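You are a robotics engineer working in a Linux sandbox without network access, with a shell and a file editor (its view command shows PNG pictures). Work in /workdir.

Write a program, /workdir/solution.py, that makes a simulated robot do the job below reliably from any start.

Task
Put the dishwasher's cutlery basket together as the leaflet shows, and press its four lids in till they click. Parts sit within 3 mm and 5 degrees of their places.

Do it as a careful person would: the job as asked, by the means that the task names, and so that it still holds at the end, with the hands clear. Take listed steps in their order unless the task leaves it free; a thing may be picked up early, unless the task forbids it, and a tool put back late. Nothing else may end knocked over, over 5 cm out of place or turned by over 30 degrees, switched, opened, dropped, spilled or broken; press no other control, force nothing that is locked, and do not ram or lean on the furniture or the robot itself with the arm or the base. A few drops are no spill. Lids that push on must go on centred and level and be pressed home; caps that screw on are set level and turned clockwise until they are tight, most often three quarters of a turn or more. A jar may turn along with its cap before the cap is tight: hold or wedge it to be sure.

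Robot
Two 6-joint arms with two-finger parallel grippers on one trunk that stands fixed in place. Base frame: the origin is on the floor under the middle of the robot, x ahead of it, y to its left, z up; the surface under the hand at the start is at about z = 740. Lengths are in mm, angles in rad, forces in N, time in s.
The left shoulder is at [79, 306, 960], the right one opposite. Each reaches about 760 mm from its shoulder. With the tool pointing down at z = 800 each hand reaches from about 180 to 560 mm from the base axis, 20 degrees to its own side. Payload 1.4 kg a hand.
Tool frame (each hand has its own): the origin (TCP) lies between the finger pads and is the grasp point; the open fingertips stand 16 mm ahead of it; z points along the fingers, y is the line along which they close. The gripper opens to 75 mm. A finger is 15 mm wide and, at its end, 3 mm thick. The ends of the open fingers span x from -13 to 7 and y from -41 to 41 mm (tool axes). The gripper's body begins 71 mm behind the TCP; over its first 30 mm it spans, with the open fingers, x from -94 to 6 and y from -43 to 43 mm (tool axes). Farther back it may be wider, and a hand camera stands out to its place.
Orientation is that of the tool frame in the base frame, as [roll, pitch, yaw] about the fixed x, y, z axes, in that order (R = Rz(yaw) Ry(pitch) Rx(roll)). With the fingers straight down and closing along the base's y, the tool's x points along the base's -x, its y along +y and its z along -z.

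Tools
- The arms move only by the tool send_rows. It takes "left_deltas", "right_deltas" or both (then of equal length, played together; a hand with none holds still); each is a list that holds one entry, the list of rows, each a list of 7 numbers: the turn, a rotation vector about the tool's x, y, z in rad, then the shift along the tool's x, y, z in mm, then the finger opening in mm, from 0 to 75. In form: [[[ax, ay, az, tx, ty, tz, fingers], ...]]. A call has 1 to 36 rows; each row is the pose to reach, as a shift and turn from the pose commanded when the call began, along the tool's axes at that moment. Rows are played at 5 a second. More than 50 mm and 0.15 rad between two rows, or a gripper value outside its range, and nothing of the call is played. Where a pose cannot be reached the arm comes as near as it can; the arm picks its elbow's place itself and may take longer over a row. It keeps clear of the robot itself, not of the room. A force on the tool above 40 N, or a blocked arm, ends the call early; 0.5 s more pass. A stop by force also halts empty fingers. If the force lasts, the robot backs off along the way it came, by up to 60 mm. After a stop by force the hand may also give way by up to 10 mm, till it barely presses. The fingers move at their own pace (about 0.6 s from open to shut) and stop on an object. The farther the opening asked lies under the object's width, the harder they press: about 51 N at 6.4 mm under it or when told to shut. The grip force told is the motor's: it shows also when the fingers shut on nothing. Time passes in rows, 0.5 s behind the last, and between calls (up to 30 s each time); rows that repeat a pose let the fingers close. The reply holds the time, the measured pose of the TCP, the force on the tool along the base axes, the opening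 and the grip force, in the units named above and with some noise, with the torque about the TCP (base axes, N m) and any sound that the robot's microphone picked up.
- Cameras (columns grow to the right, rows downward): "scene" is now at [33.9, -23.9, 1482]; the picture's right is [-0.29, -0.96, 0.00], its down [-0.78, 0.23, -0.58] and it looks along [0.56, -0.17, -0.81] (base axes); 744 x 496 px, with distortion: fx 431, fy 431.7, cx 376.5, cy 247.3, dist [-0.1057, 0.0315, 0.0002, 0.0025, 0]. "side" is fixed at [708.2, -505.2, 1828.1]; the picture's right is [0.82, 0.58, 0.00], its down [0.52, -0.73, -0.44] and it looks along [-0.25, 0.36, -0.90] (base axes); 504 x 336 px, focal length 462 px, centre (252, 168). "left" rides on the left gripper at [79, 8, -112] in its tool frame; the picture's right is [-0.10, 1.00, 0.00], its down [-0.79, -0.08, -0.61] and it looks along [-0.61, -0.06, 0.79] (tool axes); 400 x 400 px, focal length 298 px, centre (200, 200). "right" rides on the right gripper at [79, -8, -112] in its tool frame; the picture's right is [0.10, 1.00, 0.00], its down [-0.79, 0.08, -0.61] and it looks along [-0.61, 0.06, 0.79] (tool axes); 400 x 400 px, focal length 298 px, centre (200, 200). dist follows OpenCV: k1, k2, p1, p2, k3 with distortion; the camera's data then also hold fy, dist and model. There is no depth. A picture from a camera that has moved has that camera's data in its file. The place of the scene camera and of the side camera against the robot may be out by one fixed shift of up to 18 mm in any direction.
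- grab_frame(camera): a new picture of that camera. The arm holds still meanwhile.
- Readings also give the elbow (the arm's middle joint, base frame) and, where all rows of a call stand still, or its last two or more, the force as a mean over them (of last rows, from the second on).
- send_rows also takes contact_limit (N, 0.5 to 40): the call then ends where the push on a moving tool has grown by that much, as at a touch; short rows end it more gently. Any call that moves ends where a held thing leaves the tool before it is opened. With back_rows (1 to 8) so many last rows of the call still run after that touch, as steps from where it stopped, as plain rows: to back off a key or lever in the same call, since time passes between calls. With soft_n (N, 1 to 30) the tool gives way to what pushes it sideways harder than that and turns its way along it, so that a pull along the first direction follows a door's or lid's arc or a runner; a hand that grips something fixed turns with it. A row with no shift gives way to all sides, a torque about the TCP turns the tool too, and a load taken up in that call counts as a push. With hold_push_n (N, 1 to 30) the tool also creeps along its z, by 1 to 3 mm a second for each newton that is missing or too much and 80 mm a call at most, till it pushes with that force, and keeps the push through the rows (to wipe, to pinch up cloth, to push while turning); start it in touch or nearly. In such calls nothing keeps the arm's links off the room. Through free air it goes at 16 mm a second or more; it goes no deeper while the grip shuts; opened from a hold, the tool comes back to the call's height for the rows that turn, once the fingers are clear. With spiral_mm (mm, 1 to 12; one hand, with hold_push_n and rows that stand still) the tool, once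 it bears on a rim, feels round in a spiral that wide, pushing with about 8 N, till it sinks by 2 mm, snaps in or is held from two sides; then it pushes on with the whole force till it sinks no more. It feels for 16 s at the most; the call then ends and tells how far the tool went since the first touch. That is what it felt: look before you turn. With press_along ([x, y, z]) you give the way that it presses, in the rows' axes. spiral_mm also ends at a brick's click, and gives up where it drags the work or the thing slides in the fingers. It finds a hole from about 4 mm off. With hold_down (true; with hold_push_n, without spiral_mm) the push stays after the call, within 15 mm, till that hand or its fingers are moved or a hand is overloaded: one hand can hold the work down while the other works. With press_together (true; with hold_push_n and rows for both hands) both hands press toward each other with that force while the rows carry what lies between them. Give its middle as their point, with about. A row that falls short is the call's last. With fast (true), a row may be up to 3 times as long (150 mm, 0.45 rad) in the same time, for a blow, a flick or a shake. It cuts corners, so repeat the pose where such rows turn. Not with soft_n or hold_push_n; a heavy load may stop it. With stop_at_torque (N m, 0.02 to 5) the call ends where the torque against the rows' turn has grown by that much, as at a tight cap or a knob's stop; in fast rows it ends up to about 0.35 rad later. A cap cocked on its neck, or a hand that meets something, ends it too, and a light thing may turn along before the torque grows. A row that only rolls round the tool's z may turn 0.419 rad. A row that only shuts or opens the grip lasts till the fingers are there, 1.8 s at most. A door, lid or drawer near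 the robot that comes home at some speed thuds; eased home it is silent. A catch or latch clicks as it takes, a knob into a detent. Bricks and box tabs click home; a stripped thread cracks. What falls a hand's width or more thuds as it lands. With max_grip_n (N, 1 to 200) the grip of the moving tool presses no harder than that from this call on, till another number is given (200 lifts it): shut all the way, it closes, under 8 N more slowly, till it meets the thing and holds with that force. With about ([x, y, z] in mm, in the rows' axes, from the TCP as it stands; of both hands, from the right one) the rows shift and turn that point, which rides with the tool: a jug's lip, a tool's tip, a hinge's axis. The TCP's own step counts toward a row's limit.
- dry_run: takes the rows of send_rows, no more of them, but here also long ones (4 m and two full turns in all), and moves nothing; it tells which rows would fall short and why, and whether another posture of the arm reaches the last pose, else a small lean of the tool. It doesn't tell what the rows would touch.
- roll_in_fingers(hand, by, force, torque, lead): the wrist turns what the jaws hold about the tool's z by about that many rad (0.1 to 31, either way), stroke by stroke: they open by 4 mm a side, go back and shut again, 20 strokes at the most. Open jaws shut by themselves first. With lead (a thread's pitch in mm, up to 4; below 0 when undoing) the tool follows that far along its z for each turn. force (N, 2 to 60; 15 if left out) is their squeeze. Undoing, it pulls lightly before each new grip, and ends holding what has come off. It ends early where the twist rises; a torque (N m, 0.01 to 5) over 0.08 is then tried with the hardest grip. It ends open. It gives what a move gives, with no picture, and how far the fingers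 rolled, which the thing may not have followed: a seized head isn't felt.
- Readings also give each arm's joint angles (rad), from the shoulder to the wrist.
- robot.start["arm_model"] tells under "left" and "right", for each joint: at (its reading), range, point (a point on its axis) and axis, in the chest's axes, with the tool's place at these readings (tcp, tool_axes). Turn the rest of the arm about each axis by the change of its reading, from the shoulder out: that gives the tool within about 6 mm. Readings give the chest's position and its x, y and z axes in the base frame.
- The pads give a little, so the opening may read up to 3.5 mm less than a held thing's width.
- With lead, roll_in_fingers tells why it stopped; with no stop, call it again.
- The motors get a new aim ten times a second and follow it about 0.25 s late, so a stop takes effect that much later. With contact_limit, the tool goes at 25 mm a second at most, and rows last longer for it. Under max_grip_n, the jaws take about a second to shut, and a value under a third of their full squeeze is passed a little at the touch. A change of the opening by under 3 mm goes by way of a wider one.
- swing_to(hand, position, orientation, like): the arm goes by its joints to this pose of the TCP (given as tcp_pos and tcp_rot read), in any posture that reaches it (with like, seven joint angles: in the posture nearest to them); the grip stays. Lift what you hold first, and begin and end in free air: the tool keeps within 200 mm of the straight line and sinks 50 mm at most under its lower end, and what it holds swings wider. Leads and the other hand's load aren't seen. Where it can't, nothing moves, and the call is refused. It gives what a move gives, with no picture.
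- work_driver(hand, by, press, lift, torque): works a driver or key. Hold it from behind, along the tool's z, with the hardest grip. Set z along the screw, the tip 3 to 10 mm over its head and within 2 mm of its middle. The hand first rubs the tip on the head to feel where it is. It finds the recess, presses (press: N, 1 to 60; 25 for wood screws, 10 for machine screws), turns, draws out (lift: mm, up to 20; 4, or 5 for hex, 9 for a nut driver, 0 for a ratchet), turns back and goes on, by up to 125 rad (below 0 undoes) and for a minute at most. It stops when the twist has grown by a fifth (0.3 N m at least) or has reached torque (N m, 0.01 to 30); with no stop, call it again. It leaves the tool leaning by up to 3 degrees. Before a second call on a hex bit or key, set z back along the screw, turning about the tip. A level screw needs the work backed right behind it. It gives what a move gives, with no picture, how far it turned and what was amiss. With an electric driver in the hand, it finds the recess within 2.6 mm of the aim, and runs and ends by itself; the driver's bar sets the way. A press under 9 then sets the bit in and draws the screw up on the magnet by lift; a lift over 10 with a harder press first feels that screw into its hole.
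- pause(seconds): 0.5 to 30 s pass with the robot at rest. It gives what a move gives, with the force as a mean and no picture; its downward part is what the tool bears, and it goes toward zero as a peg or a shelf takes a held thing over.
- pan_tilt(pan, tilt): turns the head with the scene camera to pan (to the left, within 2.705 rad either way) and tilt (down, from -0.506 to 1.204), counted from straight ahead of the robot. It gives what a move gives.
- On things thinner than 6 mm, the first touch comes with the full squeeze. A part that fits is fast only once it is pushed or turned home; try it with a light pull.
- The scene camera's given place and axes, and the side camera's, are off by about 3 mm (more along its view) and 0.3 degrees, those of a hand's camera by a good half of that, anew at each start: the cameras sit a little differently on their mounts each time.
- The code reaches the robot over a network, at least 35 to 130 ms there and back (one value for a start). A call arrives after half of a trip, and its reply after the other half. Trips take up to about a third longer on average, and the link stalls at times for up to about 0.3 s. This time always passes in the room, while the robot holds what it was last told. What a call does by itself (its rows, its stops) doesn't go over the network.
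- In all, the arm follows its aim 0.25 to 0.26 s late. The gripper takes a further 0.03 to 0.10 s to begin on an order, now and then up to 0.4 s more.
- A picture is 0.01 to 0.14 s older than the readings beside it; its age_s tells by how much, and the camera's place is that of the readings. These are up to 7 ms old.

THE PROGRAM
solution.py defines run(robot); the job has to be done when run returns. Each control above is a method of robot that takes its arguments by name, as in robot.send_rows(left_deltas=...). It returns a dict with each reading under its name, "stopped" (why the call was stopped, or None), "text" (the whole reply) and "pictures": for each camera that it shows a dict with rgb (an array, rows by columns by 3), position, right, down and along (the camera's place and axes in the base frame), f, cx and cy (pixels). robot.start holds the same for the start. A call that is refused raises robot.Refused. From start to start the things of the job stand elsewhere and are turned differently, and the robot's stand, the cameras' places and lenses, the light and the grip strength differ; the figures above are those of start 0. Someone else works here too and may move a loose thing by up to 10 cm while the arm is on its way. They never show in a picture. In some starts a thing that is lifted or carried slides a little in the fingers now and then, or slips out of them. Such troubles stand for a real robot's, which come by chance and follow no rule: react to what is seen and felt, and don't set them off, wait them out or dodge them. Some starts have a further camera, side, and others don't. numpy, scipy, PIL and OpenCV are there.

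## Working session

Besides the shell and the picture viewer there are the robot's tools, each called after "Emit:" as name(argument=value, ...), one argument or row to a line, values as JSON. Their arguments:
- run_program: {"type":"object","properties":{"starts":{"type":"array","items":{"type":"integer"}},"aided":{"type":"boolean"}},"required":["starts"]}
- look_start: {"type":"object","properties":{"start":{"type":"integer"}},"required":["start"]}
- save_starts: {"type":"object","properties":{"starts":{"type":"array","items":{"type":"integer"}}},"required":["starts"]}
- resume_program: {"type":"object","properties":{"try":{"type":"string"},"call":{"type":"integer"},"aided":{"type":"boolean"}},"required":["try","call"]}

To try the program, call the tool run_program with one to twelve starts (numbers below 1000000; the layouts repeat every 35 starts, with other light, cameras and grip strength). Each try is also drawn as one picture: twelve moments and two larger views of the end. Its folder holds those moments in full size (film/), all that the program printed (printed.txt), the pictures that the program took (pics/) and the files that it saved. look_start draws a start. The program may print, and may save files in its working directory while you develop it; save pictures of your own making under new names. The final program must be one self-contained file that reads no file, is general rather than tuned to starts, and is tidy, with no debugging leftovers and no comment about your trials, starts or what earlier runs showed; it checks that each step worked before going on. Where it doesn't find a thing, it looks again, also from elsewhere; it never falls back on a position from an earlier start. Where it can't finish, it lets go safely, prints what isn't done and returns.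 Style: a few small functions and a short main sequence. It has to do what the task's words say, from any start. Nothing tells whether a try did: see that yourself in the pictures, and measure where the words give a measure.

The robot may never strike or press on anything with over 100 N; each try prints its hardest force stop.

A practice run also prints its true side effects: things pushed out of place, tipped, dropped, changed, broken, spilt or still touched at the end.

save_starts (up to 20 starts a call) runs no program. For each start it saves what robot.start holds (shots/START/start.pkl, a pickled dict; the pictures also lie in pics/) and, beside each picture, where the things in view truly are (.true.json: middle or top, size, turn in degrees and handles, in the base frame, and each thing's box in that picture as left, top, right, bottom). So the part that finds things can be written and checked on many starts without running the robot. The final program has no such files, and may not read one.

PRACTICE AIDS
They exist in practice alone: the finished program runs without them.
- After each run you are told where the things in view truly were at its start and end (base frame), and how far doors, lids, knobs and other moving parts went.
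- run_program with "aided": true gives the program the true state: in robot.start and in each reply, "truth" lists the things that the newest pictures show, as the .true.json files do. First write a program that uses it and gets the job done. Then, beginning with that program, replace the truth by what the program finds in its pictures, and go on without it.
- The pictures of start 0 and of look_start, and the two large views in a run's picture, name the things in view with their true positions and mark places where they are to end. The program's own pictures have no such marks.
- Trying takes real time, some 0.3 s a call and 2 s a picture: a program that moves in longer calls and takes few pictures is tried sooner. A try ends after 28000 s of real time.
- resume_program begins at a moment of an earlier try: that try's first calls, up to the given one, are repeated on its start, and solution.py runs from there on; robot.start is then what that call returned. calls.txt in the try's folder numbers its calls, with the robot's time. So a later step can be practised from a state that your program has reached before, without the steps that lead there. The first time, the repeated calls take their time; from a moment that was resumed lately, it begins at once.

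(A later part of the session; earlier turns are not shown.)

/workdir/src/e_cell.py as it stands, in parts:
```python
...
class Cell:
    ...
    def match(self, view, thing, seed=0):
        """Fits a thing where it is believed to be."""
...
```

Emit:
run_program(
  starts=[18,19,20,21,22,23,24,25,26,27,33,1],
  aided=false,
)

```text
start 18: the program ran to its end; ended at 471 s after 286 calls; force stops 0; side effects: none; picture: runs/025_start18/film.png
truly, at the start (base frame, mm): dishwasher cutlery basket middle [491.0, -78.0, 787.0], turned 163.0 degrees; basket divider middle [489.0, 192.0, 787.0], turned -9.0 degrees; basket divider middle [483.0, 153.0, 787.0], turned -9.0 degrees; basket divider middle [476.0, 113.0, 787.0], turned -9.0 degrees; basket handle middle [405.0, -265.0, 813.0], turned 0.0 degrees; slotted basket lid middle [352.0, 168.0, 751.0], turned 159.0 degrees; slotted basket lid middle [263.0, -69.0, 751.0], turned -122.0 degrees; slotted basket lid middle [267.0, 58.0, 751.0], turned 103.0 degrees; slotted basket lid middle [314.0, -199.0, 751.0], turned -178.0 degrees; gear cover middle [278.0, 501.0, 752.0], turned -90.0 degrees; toothed window arm middle [274.0, 330.0, 746.0], turned -88.0 degrees; bronze foot bearing middle [375.0, 456.0, 746.0], turned -90.0 degrees; toothed window arm middle [358.0, 330.0, 746.0], turned -93.0 degrees; thumb nut middle [375.0, 516.0, 747.0], turned -90.0 degrees; handle stand middle [405.0, -265.0, 751.0], turned 0.0 degrees; spacer ring middle [450.0, 311.0, 744.0], turned -90.0 degrees
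truly, at the end (base frame, mm): dishwasher cutlery basket middle [429.0, -16.0, 787.0], turned -180.0 degrees; basket divider middle [380.0, -16.0, 785.0], turned -90.0 degrees; basket divider middle [429.0, -16.0, 785.0], turned -90.0 degrees; basket divider middle [479.0, -16.0, 785.0], turned -90.0 degrees; basket handle middle [429.0, -16.0, 811.0], turned 0.0 degrees; slotted basket lid middle [481.0, 11.0, 838.0], turned -180.0 degrees; slotted basket lid middle [378.0, 11.0, 838.0], turned 180.0 degrees; slotted basket lid middle [378.0, -43.0, 838.0], turned -179.0 degrees; slotted basket lid middle [481.0, -43.0, 838.0], turned 180.0 degrees; gear cover middle [278.0, 501.0, 752.0], turned -90.0 degrees; toothed window arm middle [274.0, 330.0, 746.0], turned -88.0 degrees; toothed window arm middle [358.0, 330.0, 746.0], turned -93.0 degrees; bronze foot bearing middle [375.0, 456.0, 746.0], turned -90.0 degrees; thumb nut middle [375.0, 516.0, 747.0], turned -90.0 degrees; handle stand middle [405.0, -266.0, 751.0], turned 0.0 degrees; bamboo linen tray middle [450.0, -505.0, 762.0], turned -90.0 degrees
the basket is put together
733 s

start 19: the program ran to its end; ended at 509 s after 312 calls; force stops 0; side effects: none; picture: runs/025_start19/film.png
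truly, at the start (base frame, mm): dishwasher cutlery basket middle [417.0, -144.0, 787.0], turned -178.0 degrees; basket divider middle [461.0, 181.0, 787.0], turned 28.0 degrees; basket divider middle [480.0, 146.0, 787.0], turned 28.0 degrees; basket divider middle [499.0, 111.0, 787.0], turned 28.0 degrees; basket handle middle [405.0, -282.0, 813.0], turned -6.0 degrees; slotted basket lid middle [326.0, 154.0, 751.0], turned -4.0 degrees; slotted basket lid middle [277.0, -5.0, 751.0], turned -128.0 degrees; slotted basket lid middle [240.0, -160.0, 751.0], turned 59.0 degrees; slotted basket lid middle [228.0, -269.0, 751.0], turned 18.0 degrees; toothed window arm middle [308.0, 330.0, 746.0], turned -93.0 degrees; bronze foot bearing middle [325.0, 456.0, 746.0], turned -90.0 degrees; handle stand middle [405.0, -282.0, 751.0], turned -6.0 degrees; toothed window arm middle [224.0, 330.0, 746.0], turned -88.0 degrees; gear cover middle [228.0, 501.0, 752.0], turned -90.0 degrees; thumb nut middle [325.0, 516.0, 747.0], turned -90.0 degrees; spacer ring middle [400.0, 311.0, 744.0], turned -90.0 degrees
truly, at the end (base frame, mm): dishwasher cutlery basket middle [394.0, -110.0, 787.0], turned -167.0 degrees; basket divider middle [346.0, -121.0, 785.0], turned -77.0 degrees; basket divider middle [393.0, -110.0, 785.0], turned -77.0 degrees; basket divider middle [441.0, -99.0, 785.0], turned -77.0 degrees; basket handle middle [393.0, -110.0, 811.0], turned 13.0 degrees; slotted basket lid middle [450.0, -124.0, 838.0], turned 14.0 degrees; slotted basket lid middle [438.0, -72.0, 838.0], turned -166.0 degrees; slotted basket lid middle [337.0, -96.0, 838.0], turned 13.0 degrees; slotted basket lid middle [349.0, -148.0, 838.0], turned 14.0 degrees;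 toothed window arm middle [224.0, 330.0, 746.0], turned -88.0 degrees; gear cover middle [228.0, 501.0, 752.0], turned -90.0 degrees; toothed window arm middle [308.0, 330.0, 746.0], turned -93.0 degrees; bronze foot bearing middle [325.0, 456.0, 746.0], turned -90.0 degrees; thumb nut middle [325.0, 516.0, 747.0], turned -90.0 degrees; bamboo linen tray middle [400.0, -505.0, 762.0], turned -90.0 degrees; handle stand middle [405.0, -282.0, 751.0], turned -6.0 degrees
the basket is put together
812 s

start 20: the program ran to its end; ended at 542 s after 331 calls; force stops 0; side effects: none; picture: runs/025_start20/film.png
truly, at the start (base frame, mm): dishwasher cutlery basket middle [500.0, -83.0, 787.0], turned -43.0 degrees; basket divider middle [563.0, 188.0, 787.0], turned -9.0 degrees; basket divider middle [557.0, 148.0, 787.0], turned -9.0 degrees; basket divider middle [551.0, 109.0, 787.0], turned -9.0 degrees; basket handle middle [523.0, -280.0, 813.0], turned 6.0 degrees; slotted basket lid middle [433.0, 171.0, 751.0], turned -19.0 degrees; slotted basket lid middle [315.0, 90.0, 751.0], turned 2.0 degrees; slotted basket lid middle [311.0, -63.0, 751.0], turned 178.0 degrees; slotted basket lid middle [335.0, -200.0, 751.0], turned -74.0 degrees; gear cover middle [328.0, 501.0, 752.0], turned -90.0 degrees; toothed window arm middle [324.0, 330.0, 746.0], turned -88.0 degrees; handle stand middle [523.0, -280.0, 751.0], turned 6.0 degrees; bronze foot bearing middle [425.0, 456.0, 746.0], turned -90.0 degrees; toothed window arm middle [408.0, 330.0, 746.0], turned -93.0 degrees; thumb nut middle [425.0, 516.0, 747.0], turned -90.0 degrees; spacer ring middle [500.0, 311.0, 744.0], turned -90.0 degrees
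truly, at the end (base frame, mm): dishwasher cutlery basket middle [458.0, -68.0, 787.0], turned -104.0 degrees; basket divider middle [470.0, -21.0, 785.0], turned -15.0 degrees; basket divider middle [446.0, -116.0, 785.0], turned -14.0 degrees; basket divider middle [458.0, -69.0, 785.0], turned -14.0 degrees; basket handle middle [458.0, -68.0, 811.0], turned 76.0 degrees; slotted basket lid middle [497.0, -25.0, 838.0], turned 76.0 degrees; slotted basket lid middle [445.0, -12.0, 838.0], turned 76.0 degrees; slotted basket lid middle [471.0, -125.0, 838.0], turned 76.0 degrees; slotted basket lid middle [419.0, -112.0, 838.0], turned 76.0 degrees; toothed window arm middle [324.0, 330.0, 746.0], turned -88.0 degrees; gear cover middle [328.0, 501.0, 752.0], turned -90.0 degrees; toothed window arm middle [408.0, 330.0, 746.0], turned -93.0 degrees; bronze foot bearing middle [425.0, 456.0, 746.0], turned -90.0 degrees; thumb nut middle [425.0, 516.0, 747.0], turned -90.0 degrees; spacer ring middle [500.0, 311.0, 744.0], turned -90.0 degrees; bamboo linen tray middle [500.0, -505.0, 762.0], turned -90.0 degrees
trouble: the basket is not where it was
the basket is put together
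848 s

start 21: the program ran to its end; ended at 553 s after 337 calls; force stops 0; side effects: none; picture: runs/025_start21/film.png
truly, at the start (base frame, mm): dishwasher cutlery basket middle [557.0, 46.0, 787.0], turned -10.0 degrees; basket divider middle [507.0, 277.0, 787.0], turned 6.0 degrees; basket divider middle [511.0, 237.0, 787.0], turned 6.0 degrees; basket divider middle [515.0, 197.0, 787.0], turned 6.0 degrees; basket handle middle [564.0, -149.0, 813.0], turned 1.0 degrees; slotted basket lid middle [336.0, 189.0, 751.0], turned -71.0 degrees; slotted basket lid middle [381.0, 72.0, 751.0], turned 4.0 degrees; slotted basket lid middle [337.0, -23.0, 751.0], turned 171.0 degrees; slotted basket lid middle [368.0, -168.0, 751.0], turned 130.0 degrees; toothed window arm middle [323.0, 430.0, 746.0], turned -88.0 degrees; gear cover middle [328.0, 601.0, 752.0], turned -90.0 degrees; toothed window arm middle [407.0, 430.0, 746.0], turned -93.0 degrees; bronze foot bearing middle [425.0, 556.0, 746.0], turned -90.0 degrees; thumb nut middle [425.0, 616.0, 747.0], turned -90.0 degrees; spacer ring middle [500.0, 411.0, 744.0], turned -90.0 degrees; handle stand middle [564.0, -149.0, 751.0], turned 1.0 degrees
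truly, at the end (base frame, mm): dishwasher cutlery basket middle [479.0, 48.0, 787.0], turned 32.0 degrees; basket divider middle [438.0, 21.0, 785.0], turned -57.0 degrees; basket divider middle [480.0, 47.0, 785.0], turned -58.0 degrees; basket divider middle [521.0, 74.0, 785.0], turned -58.0 degrees; basket handle middle [479.0, 48.0, 811.0], turned 32.0 degrees; slotted basket lid middle [537.0, 53.0, 838.0], turned -148.0 degrees; slotted basket lid middle [509.0, 98.0, 838.0], turned 32.0 degrees; slotted basket lid middle [450.0, -2.0, 838.0], turned -148.0 degrees; slotted basket lid middle [422.0, 43.0, 838.0], turned -148.0 degrees; toothed window arm middle [323.0, 430.0, 746.0], turned -88.0 degrees; toothed window arm middle [407.0, 430.0, 746.0], turned -93.0 degrees; gear cover middle [328.0, 601.0, 752.0], turned -90.0 degrees; bronze foot bearing middle [425.0, 556.0, 746.0], turned -90.0 degrees; spacer ring middle [500.0, 411.0, 744.0], turned -90.0 degrees; bamboo linen tray middle [500.0, -405.0, 762.0], turned -90.0 degrees; spacer ring middle [500.0, 353.0, 744.0], turned -90.0 degrees
the basket is put together
862 s

start 22: the program ran to its end; ended at 537 s after 320 calls; force stops 0; side effects: none; picture: runs/025_start22/film.png
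truly, at the start (base frame, mm): dishwasher cutlery basket middle [444.0, 65.0, 787.0], turned -88.0 degrees; basket divider middle [376.0, 337.0, 787.0], turned 13.0 degrees; basket divider middle [384.0, 298.0, 787.0], turned 13.0 degrees; basket divider middle [393.0, 259.0, 787.0], turned 13.0 degrees; basket handle middle [410.0, -97.0, 813.0], turned 15.0 degrees; slotted basket lid middle [213.0, 196.0, 751.0], turned 97.0 degrees; slotted basket lid middle [316.0, 138.0, 751.0], turned 55.0 degrees; slotted basket lid middle [270.0, 8.0, 751.0], turned 142.0 degrees; slotted basket lid middle [233.0, -134.0, 751.0], turned -104.0 degrees; divider stand middle [384.0, 298.0, 751.0], turned 13.0 degrees; handle stand middle [410.0, -97.0, 751.0], turned 15.0 degrees; spacer ring middle [400.0, 403.0, 744.0], turned -90.0 degrees; track shoe middle [460.0, 403.0, 746.0], turned -90.0 degrees; spacer ring middle [400.0, 461.0, 744.0], turned -90.0 degrees; toothed window arm middle [308.0, 480.0, 746.0], turned -93.0 degrees; track shoe middle [460.0, 461.0, 746.0], turned -90.0 degrees
truly, at the end (base frame, mm): dishwasher cutlery basket middle [435.0, 61.0, 787.0], turned -89.0 degrees; basket divider middle [434.0, 110.0, 785.0], turned 1.0 degrees; basket divider middle [435.0, 61.0, 785.0], turned 1.0 degrees; basket divider middle [436.0, 12.0, 785.0], turned 1.0 degrees; basket handle middle [435.0, 61.0, 811.0], turned 91.0 degrees; slotted basket lid middle [409.0, 9.0, 838.0], turned -89.0 degrees; slotted basket lid middle [407.0, 112.0, 838.0], turned 91.0 degrees; slotted basket lid middle [463.0, 10.0, 838.0], turned 91.0 degrees; slotted basket lid middle [461.0, 113.0, 838.0], turned 91.0 degrees; toothed window arm middle [224.0, 480.0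, 746.0], turned -88.0 degrees; toothed window arm middle [308.0, 480.0, 746.0], turned -93.0 degrees; spacer ring middle [400.0, 403.0, 744.0], turned -90.0 degrees; divider stand middle [384.0, 299.0, 751.0], turned 12.0 degrees; bamboo linen tray middle [400.0, -355.0, 762.0], turned -90.0 degrees; spacer ring middle [400.0, 461.0, 744.0], turned -90.0 degrees; track shoe middle [460.0, 403.0, 746.0], turned -90.0 degrees
the basket is put together
826 s

start 23: the program ran to its end; ended at 527 s after 328 calls; force stops 0; side effects: none; picture: runs/025_start23/film.png
truly, at the start (base frame, mm): dishwasher cutlery basket middle [533.0, -107.0, 787.0], turned 177.0 degrees; basket divider middle [545.0, 137.0, 787.0], turned -3.0 degrees; basket divider middle [542.0, 97.0, 787.0], turned -3.0 degrees; basket divider middle [540.0, 57.0, 787.0], turned -3.0 degrees; basket handle middle [503.0, -284.0, 813.0], turned -3.0 degrees; slotted basket lid middle [402.0, 89.0, 751.0], turned 152.0 degrees; slotted basket lid middle [344.0, -25.0, 751.0], turned -146.0 degrees; slotted basket lid middle [335.0, -152.0, 751.0], turned 82.0 degrees; slotted basket lid middle [316.0, -318.0, 751.0], turned 75.0 degrees; gear cover middle [328.0, 451.0, 752.0], turned -90.0 degrees; toothed window arm middle [324.0, 280.0, 746.0], turned -88.0 degrees; bronze foot bearing middle [425.0, 406.0, 746.0], turned -90.0 degrees; thumb nut middle [425.0, 466.0, 747.0], turned -90.0 degrees; toothed window arm middle [408.0, 280.0, 746.0], turned -93.0 degrees; handle stand middle [503.0, -284.0, 751.0], turned -3.0 degrees; gear top plate middle [328.0, 651.0, 748.0], turned -92.0 degrees
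truly, at the end (base frame, mm): dishwasher cutlery basket middle [440.0, -107.0, 787.0], turned -148.0 degrees; basket divider middle [399.0, -133.0, 785.0], turned -58.0 degrees; basket divider middle [440.0, -107.0, 785.0], turned -57.0 degrees; basket divider middle [481.0, -80.0, 785.0], turned -58.0 degrees; basket handle middle [440.0, -107.0, 811.0], turned 32.0 degrees; slotted basket lid middle [469.0, -57.0, 838.0], turned -148.0 degrees; slotted basket lid middle [498.0, -102.0, 838.0], turned -148.0 degrees; slotted basket lid middle [382.0, -112.0, 838.0], turned -148.0 degrees; slotted basket lid middle [411.0, -157.0, 838.0], turned 33.0 degrees; gear cover middle [328.0, 451.0, 752.0], turned -90.0 degrees; toothed window arm middle [324.0, 280.0, 746.0], turned -88.0 degrees; bronze foot bearing middle [425.0, 406.0, 746.0], turned -90.0 degrees; thumb nut middle [425.0, 466.0, 747.0], turned -90.0 degrees; toothed window arm middle [408.0, 280.0, 746.0], turned -93.0 degrees; handle stand middle [503.0, -284.0, 751.0], turned -3.0 degrees; gear top plate middle [328.0, 651.0, 748.0], turned -92.0 degrees
trouble: the lid is not where it was
the basket is put together
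850 s

start 24: the program ran to its end; ended at 819 s after 470 calls; force stops 0; side effects: none; picture: runs/025_start24/film.png
truly, at the start (base frame, mm): dishwasher cutlery basket middle [615.0, -19.0, 787.0], turned 20.0 degrees; basket divider middle [553.0, 218.0, 787.0], turned 0.0 degrees; basket divider middle [553.0, 178.0, 787.0], turned 0.0 degrees; basket divider middle [553.0, 138.0, 787.0], turned 0.0 degrees; basket handle middle [545.0, -178.0, 813.0], turned 14.0 degrees; slotted basket lid middle [435.0, 283.0, 751.0], turned -60.0 degrees; slotted basket lid middle [421.0, 127.0, 751.0], turned -171.0 degrees; slotted basket lid middle [437.0, -26.0, 751.0], turned -90.0 degrees; slotted basket lid middle [399.0, -173.0, 751.0], turned -105.0 degrees; toothed window arm middle [424.0, 430.0, 746.0], turned -88.0 degrees; gear cover middle [428.0, 601.0, 752.0], turned -90.0 degrees; handle stand middle [545.0, -178.0, 751.0], turned 14.0 degrees; toothed window arm middle [508.0, 430.0, 746.0], turned -93.0 degrees; bronze foot bearing middle [525.0, 556.0, 746.0], turned -90.0 degrees; thumb nut middle [525.0, 616.0, 747.0], turned -90.0 degrees; spacer ring middle [600.0, 411.0, 744.0], turned -90.0 degrees
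truly, at the end (base frame, mm): dishwasher cutlery basket middle [435.0, -24.0, 787.0], turned 75.0 degrees; basket divider middle [423.0, -72.0, 785.0], turned -14.0 degrees; basket divider middle [448.0, 23.0, 785.0], turned -15.0 degrees; basket divider middle [435.0, -24.0, 785.0], turned -15.0 degrees; basket handle middle [435.0, -24.0, 811.0], turned 75.0 degrees; slotted basket lid middle [423.0, 32.0, 838.0], turned -104.0 degrees; slotted basket lid middle [474.0, 19.0, 838.0], turned -105.0 degrees; slotted basket lid middle [396.0, -67.0, 838.0], turned -105.0 degrees; slotted basket lid middle [448.0, -81.0, 838.0], turned -104.0 degrees; toothed window arm middle [424.0, 430.0, 746.0], turned -88.0 degrees; gear cover middle [428.0, 601.0, 752.0], turned -90.0 degrees; toothed window arm middle [508.0, 430.0, 746.0], turned -93.0 degrees; thumb nut middle [525.0, 616.0, 747.0], turned -90.0 degrees; spacer ring middle [600.0, 411.0, 744.0], turned -90.0 degrees; bamboo linen tray middle [600.0, -405.0, 762.0], turned -90.0 degrees; spacer ring middle [600.0, 353.0, 744.0], turned -90.0 degrees
trouble: the lid is not where it was
the basket is put together
1254 s

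start 25: the program ran to its end; ended at 485 s after 314 calls; force stops 0; side effects: none; picture: runs/025_start25/film.png
truly, at the start (base frame, mm): dishwasher cutlery basket middle [472.0, -120.0, 787.0], turned -144.0 degrees; basket divider middle [551.0, 128.0, 787.0], turned -11.0 degrees; basket divider middle [543.0, 89.0, 787.0], turned -11.0 degrees; basket divider middle [536.0, 50.0, 787.0], turned -11.0 degrees; basket handle middle [610.0, -320.0, 813.0], turned 0.0 degrees; slotted basket lid middle [327.0, 108.0, 751.0], turned -104.0 degrees; slotted basket lid middle [270.0, -36.0, 751.0], turned -105.0 degrees; slotted basket lid middle [295.0, -157.0, 751.0], turned 50.0 degrees; slotted basket lid middle [274.0, -292.0, 751.0], turned -174.0 degrees; gear cover middle [278.0, 451.0, 752.0], turned -90.0 degrees; bronze foot bearing middle [375.0, 406.0, 746.0], turned -90.0 degrees; thumb nut middle [375.0, 466.0, 747.0], turned -90.0 degrees; toothed window arm middle [274.0, 280.0, 746.0], turned -88.0 degrees; toothed window arm middle [358.0, 280.0, 746.0], turned -93.0 degrees; spacer ring middle [450.0, 261.0, 744.0], turned -90.0 degrees; spacer ring middle [450.0, 203.0, 744.0], turned -90.0 degrees
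truly, at the end (base frame, mm): dishwasher cutlery basket middle [442.0, -110.0, 787.0], turned -119.0 degrees; basket divider middle [466.0, -67.0, 785.0], turned -29.0 degrees; basket divider middle [442.0, -110.0, 785.0], turned -29.0 degrees; basket divider middle [418.0, -153.0, 785.0], turned -29.0 degrees; basket handle middle [442.0, -110.0, 811.0], turned 61.0 degrees; slotted basket lid middle [394.0, -142.0, 838.0], turned 61.0 degrees; slotted basket lid middle [440.0, -168.0, 838.0], turned 61.0 degrees; slotted basket lid middle [490.0, -78.0, 838.0], turned -119.0 degrees; slotted basket lid middle [443.0, -52.0, 838.0], turned -119.0 degrees; gear cover middle [278.0, 451.0, 752.0], turned -90.0 degrees; bronze foot bearing middle [375.0, 406.0, 746.0], turned -90.0 degrees; thumb nut middle [375.0, 466.0, 747.0], turned -90.0 degrees; toothed window arm middle [274.0, 280.0, 746.0], turned -88.0 degrees; toothed window arm middle [358.0, 280.0, 746.0], turned -93.0 degrees; spacer ring middle [450.0, 261.0, 744.0], turned -90.0 degrees; gear top plate middle [278.0, 651.0, 748.0], turned -92.0 degrees
the basket is put together
768 s

start 26: the program ran to its end; ended at 466 s after 284 calls; force stops 0; side effects: none; picture: runs/025_start26/film.png
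truly, at the start (base frame, mm): dishwasher cutlery basket middle [485.0, -10.0, 787.0], turned -90.0 degrees; basket divider middle [488.0, 259.0, 787.0], turned 3.0 degrees; basket divider middle [490.0, 219.0, 787.0], turned 3.0 degrees; basket divider middle [493.0, 179.0, 787.0], turned 3.0 degrees; basket handle middle [464.0, -181.0, 813.0], turned 2.0 degrees; slotted basket lid middle [299.0, 267.0, 751.0], turned 141.0 degrees; slotted basket lid middle [343.0, 94.0, 751.0], turned -147.0 degrees; slotted basket lid middle [310.0, -20.0, 751.0], turned 16.0 degrees; slotted basket lid middle [286.0, -177.0, 751.0], turned 34.0 degrees; handle stand middle [464.0, -181.0, 751.0], turned 2.0 degrees; divider stand middle [490.0, 219.0, 751.0], turned 3.0 degrees; spacer ring middle [450.0, 353.0, 744.0], turned -90.0 degrees; bamboo linen tray middle [450.0, -405.0, 762.0], turned -90.0 degrees; track shoe middle [510.0, 353.0, 746.0], turned -90.0 degrees; toothed window arm middle [273.0, 430.0, 746.0], turned -88.0 degrees; toothed window arm middle [357.0, 430.0, 746.0], turned -93.0 degrees
truly, at the end (base frame, mm): dishwasher cutlery basket middle [480.0, -12.0, 787.0], turned -91.0 degrees; basket divider middle [481.0, 37.0, 785.0], turned -1.0 degrees; basket divider middle [480.0, -12.0, 785.0], turned -1.0 degrees; basket divider middle [480.0, -61.0, 785.0], turned -1.0 degrees; basket handle middle [481.0, -11.0, 811.0], turned 89.0 degrees; slotted basket lid middle [453.0, -63.0, 838.0], turned 89.0 degrees; slotted basket lid middle [508.0, 40.0, 838.0], turned -90.0 degrees; slotted basket lid middle [507.0, -63.0, 838.0], turned -91.0 degrees; slotted basket lid middle [454.0, 40.0, 838.0], turned 90.0 degrees; toothed window arm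 middle [273.0, 430.0, 746.0], turned -88.0 degrees; toothed window arm middle [357.0, 430.0, 746.0], turned -93.0 degrees; spacer ring middle [450.0, 411.0, 744.0], turned -90.0 degrees; gear cover middle [278.0, 601.0, 752.0], turned -90.0 degrees; bronze foot bearing middle [375.0, 556.0, 746.0], turned -90.0 degrees; spacer ring middle [450.0, 353.0, 744.0], turned -90.0 degrees; bamboo linen tray middle [450.0, -405.0, 762.0], turned -90.0 degrees
the basket is put together
757 s

start 27: the program ran to its end; ended at 459 s after 260 calls; force stops 0; side effects: cb lid3 on the floor; cb spine is still touched; picture: runs/025_start27/film.png
truly, at the start (base frame, mm): dishwasher cutlery basket middle [508.0, -135.0, 787.0], turned 11.0 degrees; basket divider middle [570.0, 196.0, 787.0], turned -2.0 degrees; basket divider middle [568.0, 156.0, 787.0], turned -2.0 degrees; basket divider middle [567.0, 116.0, 787.0], turned -2.0 degrees; basket handle middle [519.0, -296.0, 813.0], turned -15.0 degrees; slotted basket lid middle [341.0, 2.0, 751.0], turned 170.0 degrees; slotted basket lid middle [471.0, 21.0, 751.0], turned -151.0 degrees; slotted basket lid middle [330.0, -93.0, 751.0], turned -171.0 degrees; slotted basket lid middle [335.0, -287.0, 751.0], turned -155.0 degrees; gear cover middle [328.0, 501.0, 752.0], turned -90.0 degrees; toothed window arm middle [324.0, 330.0, 746.0], turned -88.0 degrees; toothed window arm middle [408.0, 330.0, 746.0], turned -93.0 degrees; bronze foot bearing middle [425.0, 456.0, 746.0], turned -90.0 degrees; thumb nut middle [425.0, 516.0, 747.0], turned -90.0 degrees; handle stand middle [519.0, -296.0, 751.0], turned -15.0 degrees; spacer ring middle [500.0, 311.0, 744.0], turned -90.0 degrees
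truly, at the end (base frame, mm): dishwasher cutlery basket middle [378.0, -268.0, 787.0], turned 12.0 degrees; basket divider middle [330.0, -278.0, 785.0], turned -78.0 degrees; basket divider middle [378.0, -268.0, 785.0], turned -78.0 degrees; basket divider middle [426.0, -258.0, 785.0], turned -78.0 degrees; basket handle middle [210.0, -305.0, 846.0], turned 64.0 degrees; slotted basket lid middle [341.0, 2.0, 751.0], turned 170.0 degrees; slotted basket lid middle [471.0, 21.0, 751.0], turned -151.0 degrees; slotted basket lid middle [337.0, 93.0, 751.0], turned -179.0 degrees; slotted basket lid middle [395.0, -714.0, 11.0], turned 34.0 degrees; toothed window arm middle [324.0, 330.0, 746.0], turned -88.0 degrees; gear cover middle [328.0, 501.0, 752.0], turned -90.0 degrees; toothed window arm middle [408.0, 330.0, 746.0], turned -93.0 degrees; bronze foot bearing middle [425.0, 456.0, 746.0], turned -90.0 degrees; thumb nut middle [425.0, 516.0, 747.0], turned -90.0 degrees; handle stand middle [519.0, -334.0, 751.0], turned 0.0 degrees; bamboo linen tray middle [500.0, -506.0, 762.0], turned -90.0 degrees
trouble: the stand is not where it was
trouble: a pose is out of reach
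trouble: a pose is out of reach
trouble: a pose is out of reach
trouble: a pose is out of reach
trouble: a pose is out of reach
trouble: a pose is out of reach
trouble: a pose is out of reach
trouble: a pose is out of reach
not put in: handle, lid, lid, lid, lid
830 s

start 33: the program ran to its end; ended at 986 s after 473 calls; force stops 0; side effects: none; picture: runs/025_start33/film.png
truly, at the start (base frame, mm): dishwasher cutlery basket middle [445.0, -48.0, 787.0], turned 62.0 degrees; basket divider middle [331.0, 235.0, 787.0], turned -17.0 degrees; basket divider middle [320.0, 196.0, 787.0], turned -17.0 degrees; basket divider middle [308.0, 158.0, 787.0], turned -17.0 degrees; basket handle middle [395.0, -230.0, 813.0], turned -9.0 degrees; slotted basket lid middle [205.0, 223.0, 751.0], turned 71.0 degrees; slotted basket lid middle [238.0, 33.0, 751.0], turned 162.0 degrees; slotted basket lid middle [233.0, -96.0, 751.0], turned 38.0 degrees; slotted basket lid middle [231.0, -214.0, 751.0], turned 36.0 degrees; handle stand middle [395.0, -230.0, 751.0], turned -9.0 degrees; divider stand middle [320.0, 196.0, 751.0], turned -17.0 degrees; bamboo linen tray middle [400.0, -455.0, 762.0], turned -90.0 degrees; spacer ring middle [400.0, 303.0, 744.0], turned -90.0 degrees; track shoe middle [460.0, 303.0, 746.0], turned -90.0 degrees; toothed window arm middle [308.0, 380.0, 746.0], turned -93.0 degrees; toothed window arm middle [224.0, 380.0, 746.0], turned -88.0 degrees
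truly, at the end (base frame, mm): dishwasher cutlery basket middle [434.0, -44.0, 787.0], turned 64.0 degrees; basket divider middle [456.0, 0.0, 785.0], turned -26.0 degrees; basket divider middle [434.0, -45.0, 785.0], turned -26.0 degrees; basket divider middle [413.0, -89.0, 785.0], turned -26.0 degrees; basket handle middle [435.0, -45.0, 811.0], turned 64.0 degrees; slotted basket lid middle [205.0, 223.0, 751.0], turned 71.0 degrees; slotted basket lid middle [196.0, 20.0, 751.0], turned -91.0 degrees; slotted basket lid middle [481.0, -10.0, 838.0], turned -116.0 degrees; slotted basket lid middle [231.0, -214.0, 751.0], turned 36.0 degrees; toothed window arm middle [224.0, 380.0, 746.0], turned -88.0 degrees; toothed window arm middle [308.0, 380.0, 746.0], turned -93.0 degrees; bronze foot bearing middle [325.0, 506.0, 746.0], turned -90.0 degrees; gear cover middle [228.0, 551.0, 752.0], turned -90.0 degrees; bamboo linen tray middle [400.0, -455.0, 762.0], turned -90.0 degrees; thumb nut middle [325.0, 566.0, 747.0], turned -90.0 degrees; divider stand middle [320.0, 197.0, 751.0], turned -17.0 degrees
trouble: the basket is not where it was
trouble: the basket is not where it was
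trouble: the basket is not where it was
trouble: the basket is not where it was
trouble: the lid is not where it was
trouble: the lid was not found
trouble: the lid is not where it was
trouble: the lid is not where it was
trouble: the lid is not where it was
trouble: the lid is not where it was
trouble: the lid is not where it was
trouble: the lid is not where it was
trouble: the lid is not where it was
trouble: the lid is not where it was
trouble: the lid is not where it was
not put in: lid, lid, lid
1366 s

start 1: the program ran to its end; ended at 627 s after 360 calls; force stops 0; side effects: none; picture: runs/025_start1/film.png
truly, at the start (base frame, mm): dishwasher cutlery basket middle [430.0, -94.0, 787.0], turned 34.0 degrees; basket divider middle [415.0, 136.0, 787.0], turned 4.0 degrees; basket divider middle [418.0, 96.0, 787.0], turned 4.0 degrees; basket divider middle [421.0, 56.0, 787.0], turned 4.0 degrees; basket handle middle [438.0, -308.0, 813.0], turned 0.0 degrees; slotted basket lid middle [209.0, -135.0, 751.0], turned -16.0 degrees; slotted basket lid middle [231.0, 149.0, 751.0], turned -131.0 degrees; slotted basket lid middle [223.0, 34.0, 751.0], turned 98.0 degrees; slotted basket lid middle [274.0, -276.0, 751.0], turned -119.0 degrees; handle stand middle [438.0, -308.0, 751.0], turned 0.0 degrees; divider stand middle [418.0, 96.0, 751.0], turned 4.0 degrees; spacer ring middle [400.0, 253.0, 744.0], turned -90.0 degrees; bamboo linen tray middle [400.0, -505.0, 762.0], turned -90.0 degrees; track shoe middle [460.0, 253.0, 746.0], turned -90.0 degrees; spacer ring middle [400.0, 311.0, 744.0], turned -90.0 degrees; toothed window arm middle [308.0, 330.0, 746.0], turned -93.0 degrees
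truly, at the end (base frame, mm): dishwasher cutlery basket middle [406.0, -140.0, 787.0], turned 35.0 degrees; basket divider middle [447.0, -113.0, 785.0], turned -55.0 degrees; basket divider middle [366.0, -168.0, 785.0], turned -55.0 degrees; basket divider middle [406.0, -141.0, 785.0], turned -55.0 degrees; basket handle middle [407.0, -141.0, 811.0], turned 35.0 degrees; slotted basket lid middle [379.0, -192.0, 838.0], turned -145.0 degrees; slotted basket lid middle [464.0, -133.0, 838.0], turned 34.0 degrees; slotted basket lid middle [349.0, -148.0, 838.0], turned -145.0 degrees; slotted basket lid middle [433.0, -89.0, 838.0], turned 35.0 degrees; toothed window arm middle [224.0, 330.0, 746.0], turned -88.0 degrees; toothed window arm middle [308.0, 330.0, 746.0], turned -93.0 degrees; gear cover middle [228.0, 501.0, 752.0], turned -90.0 degrees; bronze foot bearing middle [325.0, 456.0, 746.0], turned -90.0 degrees; thumb nut middle [325.0, 516.0, 747.0], turned -90.0 degrees; spacer ring middle [400.0, 311.0, 744.0], turned -90.0 degrees; bamboo linen tray middle [400.0, -505.0, 762.0], turned -90.0 degrees
trouble: the basket is not where it was
trouble: the basket is not where it was
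the basket is put together
961 s
```

```bash
cd /workdir; cat /tmp/fkall.txt | cut -c1-170; cat > tl.sh <<'E'
#!/bin/bash
# tl.sh run from to : compact log between call numbers
awk -v a=$2 -v b=$3 '{if(match($0,/c[0-9]+\]/)){c=substr($0,RSTART+1,RLENGTH-2)+0} if(c>=a&&c<=b)print}' runs/$1/log.txt | sed 's/^\[ *[0-9]* c/c/' | tr -s ' ' | sed 's/\[ /[/g; s/ \]/]/g; s/Thing //; s/innov //; s/advance push/p/' | awk '{k=$1 $3 $4 $5 $7; if($2~/^see/ && k==last) next; last=k; print}' | cut -c1-${4:-130}
E
chmod +x tl.sh; grep -n "TROUBLE\|=====\|RETRY\|!!" runs/025_start27/log.txt | cut -c1-200
```

```text
seed 0
5 ok 2s ['r 565,-23,-3>445,5,0 n1 e0.21'] aside 1 rooms 0.26 spare -10.9
seed 1
6 ok 6s ['r 519.5,-10.1,92.8>505,-10,90 n1 e0.1', 'r 508.3,-12.8,94.1>505,-10,90 n0 e0.1', 'r 521.1,-6,93.2>505,-10,90 n0 e0.12'] aside 2 rooms 0.5 spare -2.3
seed 2
seed 3
19 ['moved rack2'] 5s ['r 428.2,-157.2,-177.5>415,-130,-165 n0 e0.12', 'r 418.6,-128.2,-164.4>430,-115,-135 n0 e0.24'] aside 1 rooms 0.3 spare -18.5
21 ['moved basket0'] 8s ['l 508,-27,-2.4>505,35,60 n0 e0.1', 'r 505.4,31.5,59.5>505,20,75 n0 e0.14', 'r 506.7,21.9,75.9>475,35,75 n1 e0.25'] aside 1 rooms 0.56 spare -0.4
24 ['moved basket3'] 5s ['r 600.2,6.3,21.7>460,20,-0 n1 e0.15', 'l 461.3,22.2,1.9>460,20,-0 n0 e0.15', 'r 465.7,10.1,3.3>460,5,0 n0 e0.17', 'l 515.7,4.8,-2.9>460,5,-0 n0 
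seed 4
seed 5
seed 6
5 ['moved lid7', 'trouble: the lid is out of reach', 'not put in: lid'] 8s ['r 570.2,-32.2,-1.3>445,-10,0 n1 e0.18'] aside 1 rooms 0.72 spare -4.3
9 ['moved basket1'] 7s ['r 547.7,-70.7,-87.9>460,-100,-120 n2 e0.14', 'r 464.9,-97.7,-122.9>460,-100,-120 n0 e0.14', 'r 525.2,-98.4,-88.3>460,-100,-105 n0 e0.22'] aside 4
10 ['moved basket6', 'not put in: lid'] 221s ['r 554,-43.1,81.3>460,-25,75 n1 e0.26'] aside 12 rooms 0.31 spare -1.8
19 ['moved lid7'] 3s ['r 419.6,-159.6,-177.2>415,-130,-165 n0 e0.12'] aside 1 rooms 0.3 spare -16.8
28 ['moved basket3'] 2s ['l 495.7,21.4,-171.2>460,20,180 n0 e0.14', 'l 465.6,24.3,-178.3>460,20,180 n0 e0.14', 'l 510.1,-3.3,175.4>460,5,180 n0 e0.17'] aside 0 rooms 0.19
seed 7
seed 8
0 ['moved basket3'] 8s ['r 570.2,-112.4,-96.8>460,-85,-105 n1 e0.09', 'r 461.7,-85.2,-103.5>445,-100,-120 n1 e0.22', 'r 490.4,-95.7,-117>460,-115,-120 n0 e0.2'] aside 4 r
19 ['moved basket0', 'trouble: the lid is out of reach', 'not put in: lid'] 17s ['r 439.5,-81.8,173.6>400,-100,-165 n0 e0.19'] aside 1 rooms 0.31 spare -3.0
seed 9
182:[ 279 c85] ===== done divider 2
224:[ 370 c119] ===== done divider 1
269:[ 463 c157] ===== done divider 0
313:[ 545 c188] RETRY
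350:[ 604 c206] RETRY
387:[ 667 c224] RETRY
424:[ 736 c242] RETRY
455:[ 783 c251] TROUBLE the stand is not where it was
457:[ 793 c253]   !! None ['heard: thud, thud']
482:[ 812 c257] TROUBLE a pose is out of reach
483:[ 819 c258] TROUBLE a pose is out of reach
484:[ 819 c258] TROUBLE a pose is out of reach
485:[ 819 c258] TROUBLE a pose is out of reach
486:[ 819 c258] TROUBLE a pose is out of reach
487:[ 819 c258] TROUBLE a pose is out of reach
488:[ 819 c258] TROUBLE a pose is out of reach
489:[ 819 c258] TROUBLE a pose is out of reach
491:[ 830 c260]   !! stopped in row 6 (right hand): the held thing left the tool; the commanded pose is now the measured one ['stopped in row 6 (right hand): the held thing left the tool; the commande
```

View /workdir/runs/025_start27/film.png

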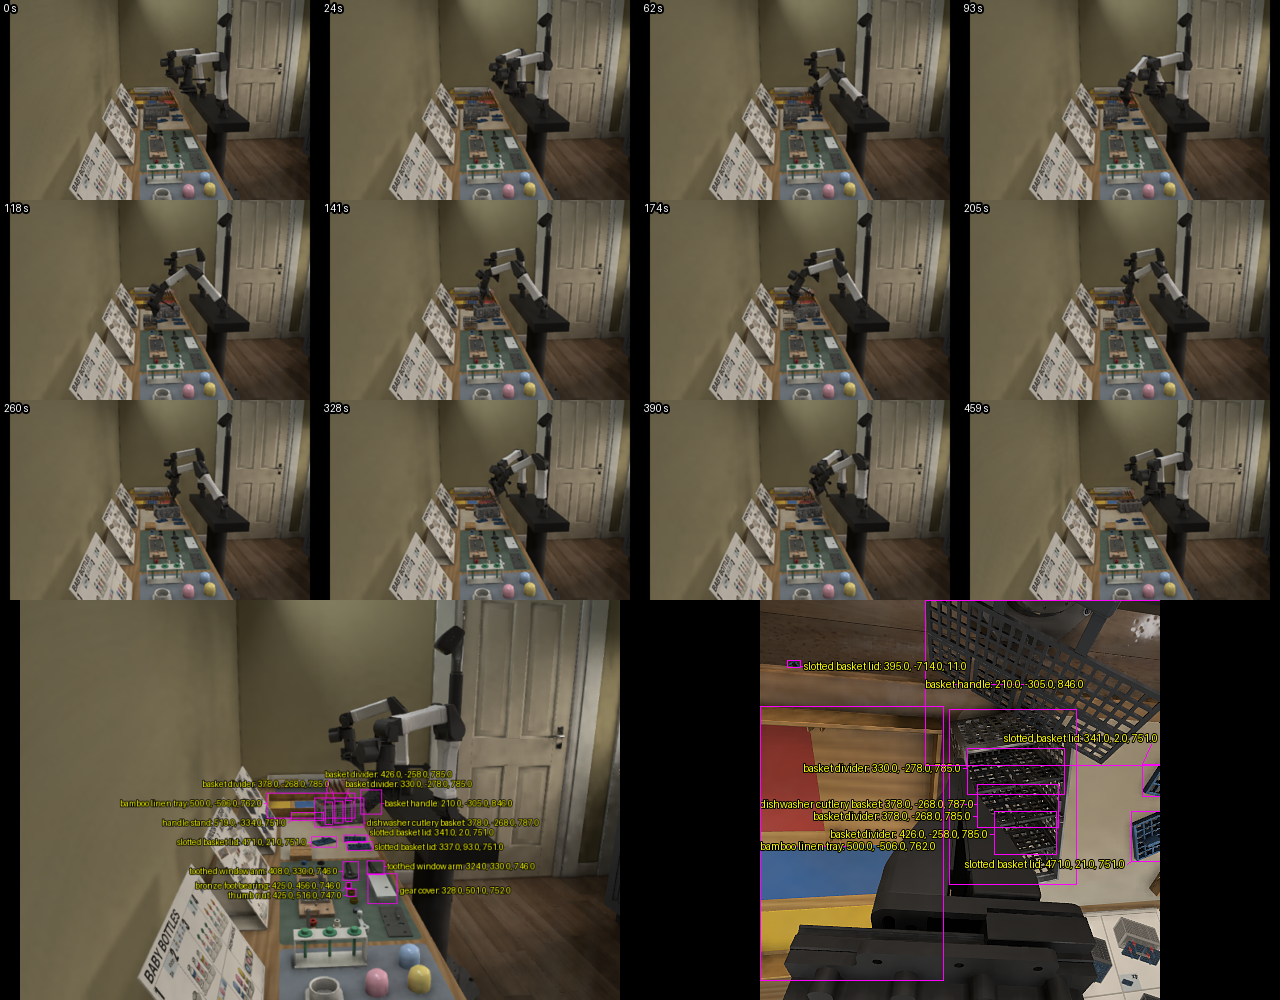

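```bash
cd /workdir && ls && wc -l src/* && cat build.sh && cat tl.sh
```

```text
__pycache__
build.sh
cl.py
core.py
dev.py
devtools.py
ex.py
exp1.py
exp2.py
exp3.py
exp4.py
exp5.py
fake.py
fk.sh
geo.py
kin.py
lay.py
lg.sh
mont.py
old
pics
runs
shapes.py
shots
solution.py
src
start0
sv.py
t1.py
t10.py
t11.py
t12.py
t13.py
t14.py
t15.py
t16.py
t17.py
t18.py
t19.py
t2.py
t20.py
t21.py
t3.py
t4.py
t5.py
t6.py
t7.py
t8.py
t9.py
tl.sh
truth.json
up.py
v
vis.py
   87 src/a_geometry.py
  135 src/b_parts.py
  174 src/c_vision.py
  192 src/d_arm.py
  123 src/e_cell.py
  108 src/f_find.py
  405 src/g_job.py
   85 src/h_main.py
 1309 total
#!/bin/bash
# usage: build.sh [extra files]
cd /workdir; cat src/[a-z]_*.py "$@" > solution.py; python3 -m py_compile solution.py
#!/bin/bash
# tl.sh run from to : compact log between call numbers
awk -v a=$2 -v b=$3 '{if(match($0,/c[0-9]+\]/)){c=substr($0,RSTART+1,RLENGTH-2)+0} if(c>=a&&c<=b)print}' runs/$1/log.txt | sed 's/^\[ *[0-9]* c/c/' | tr -s ' ' | sed 's/\[ /[/g; s/ \]/]/g; s/Thing //; s/innov //; s/advance push/p/' | awk '{k=$1 $3 $4 $5 $7; if($2~/^see/ && k==last) next; last=k; print}' | cut -c1-${4:-130}
```

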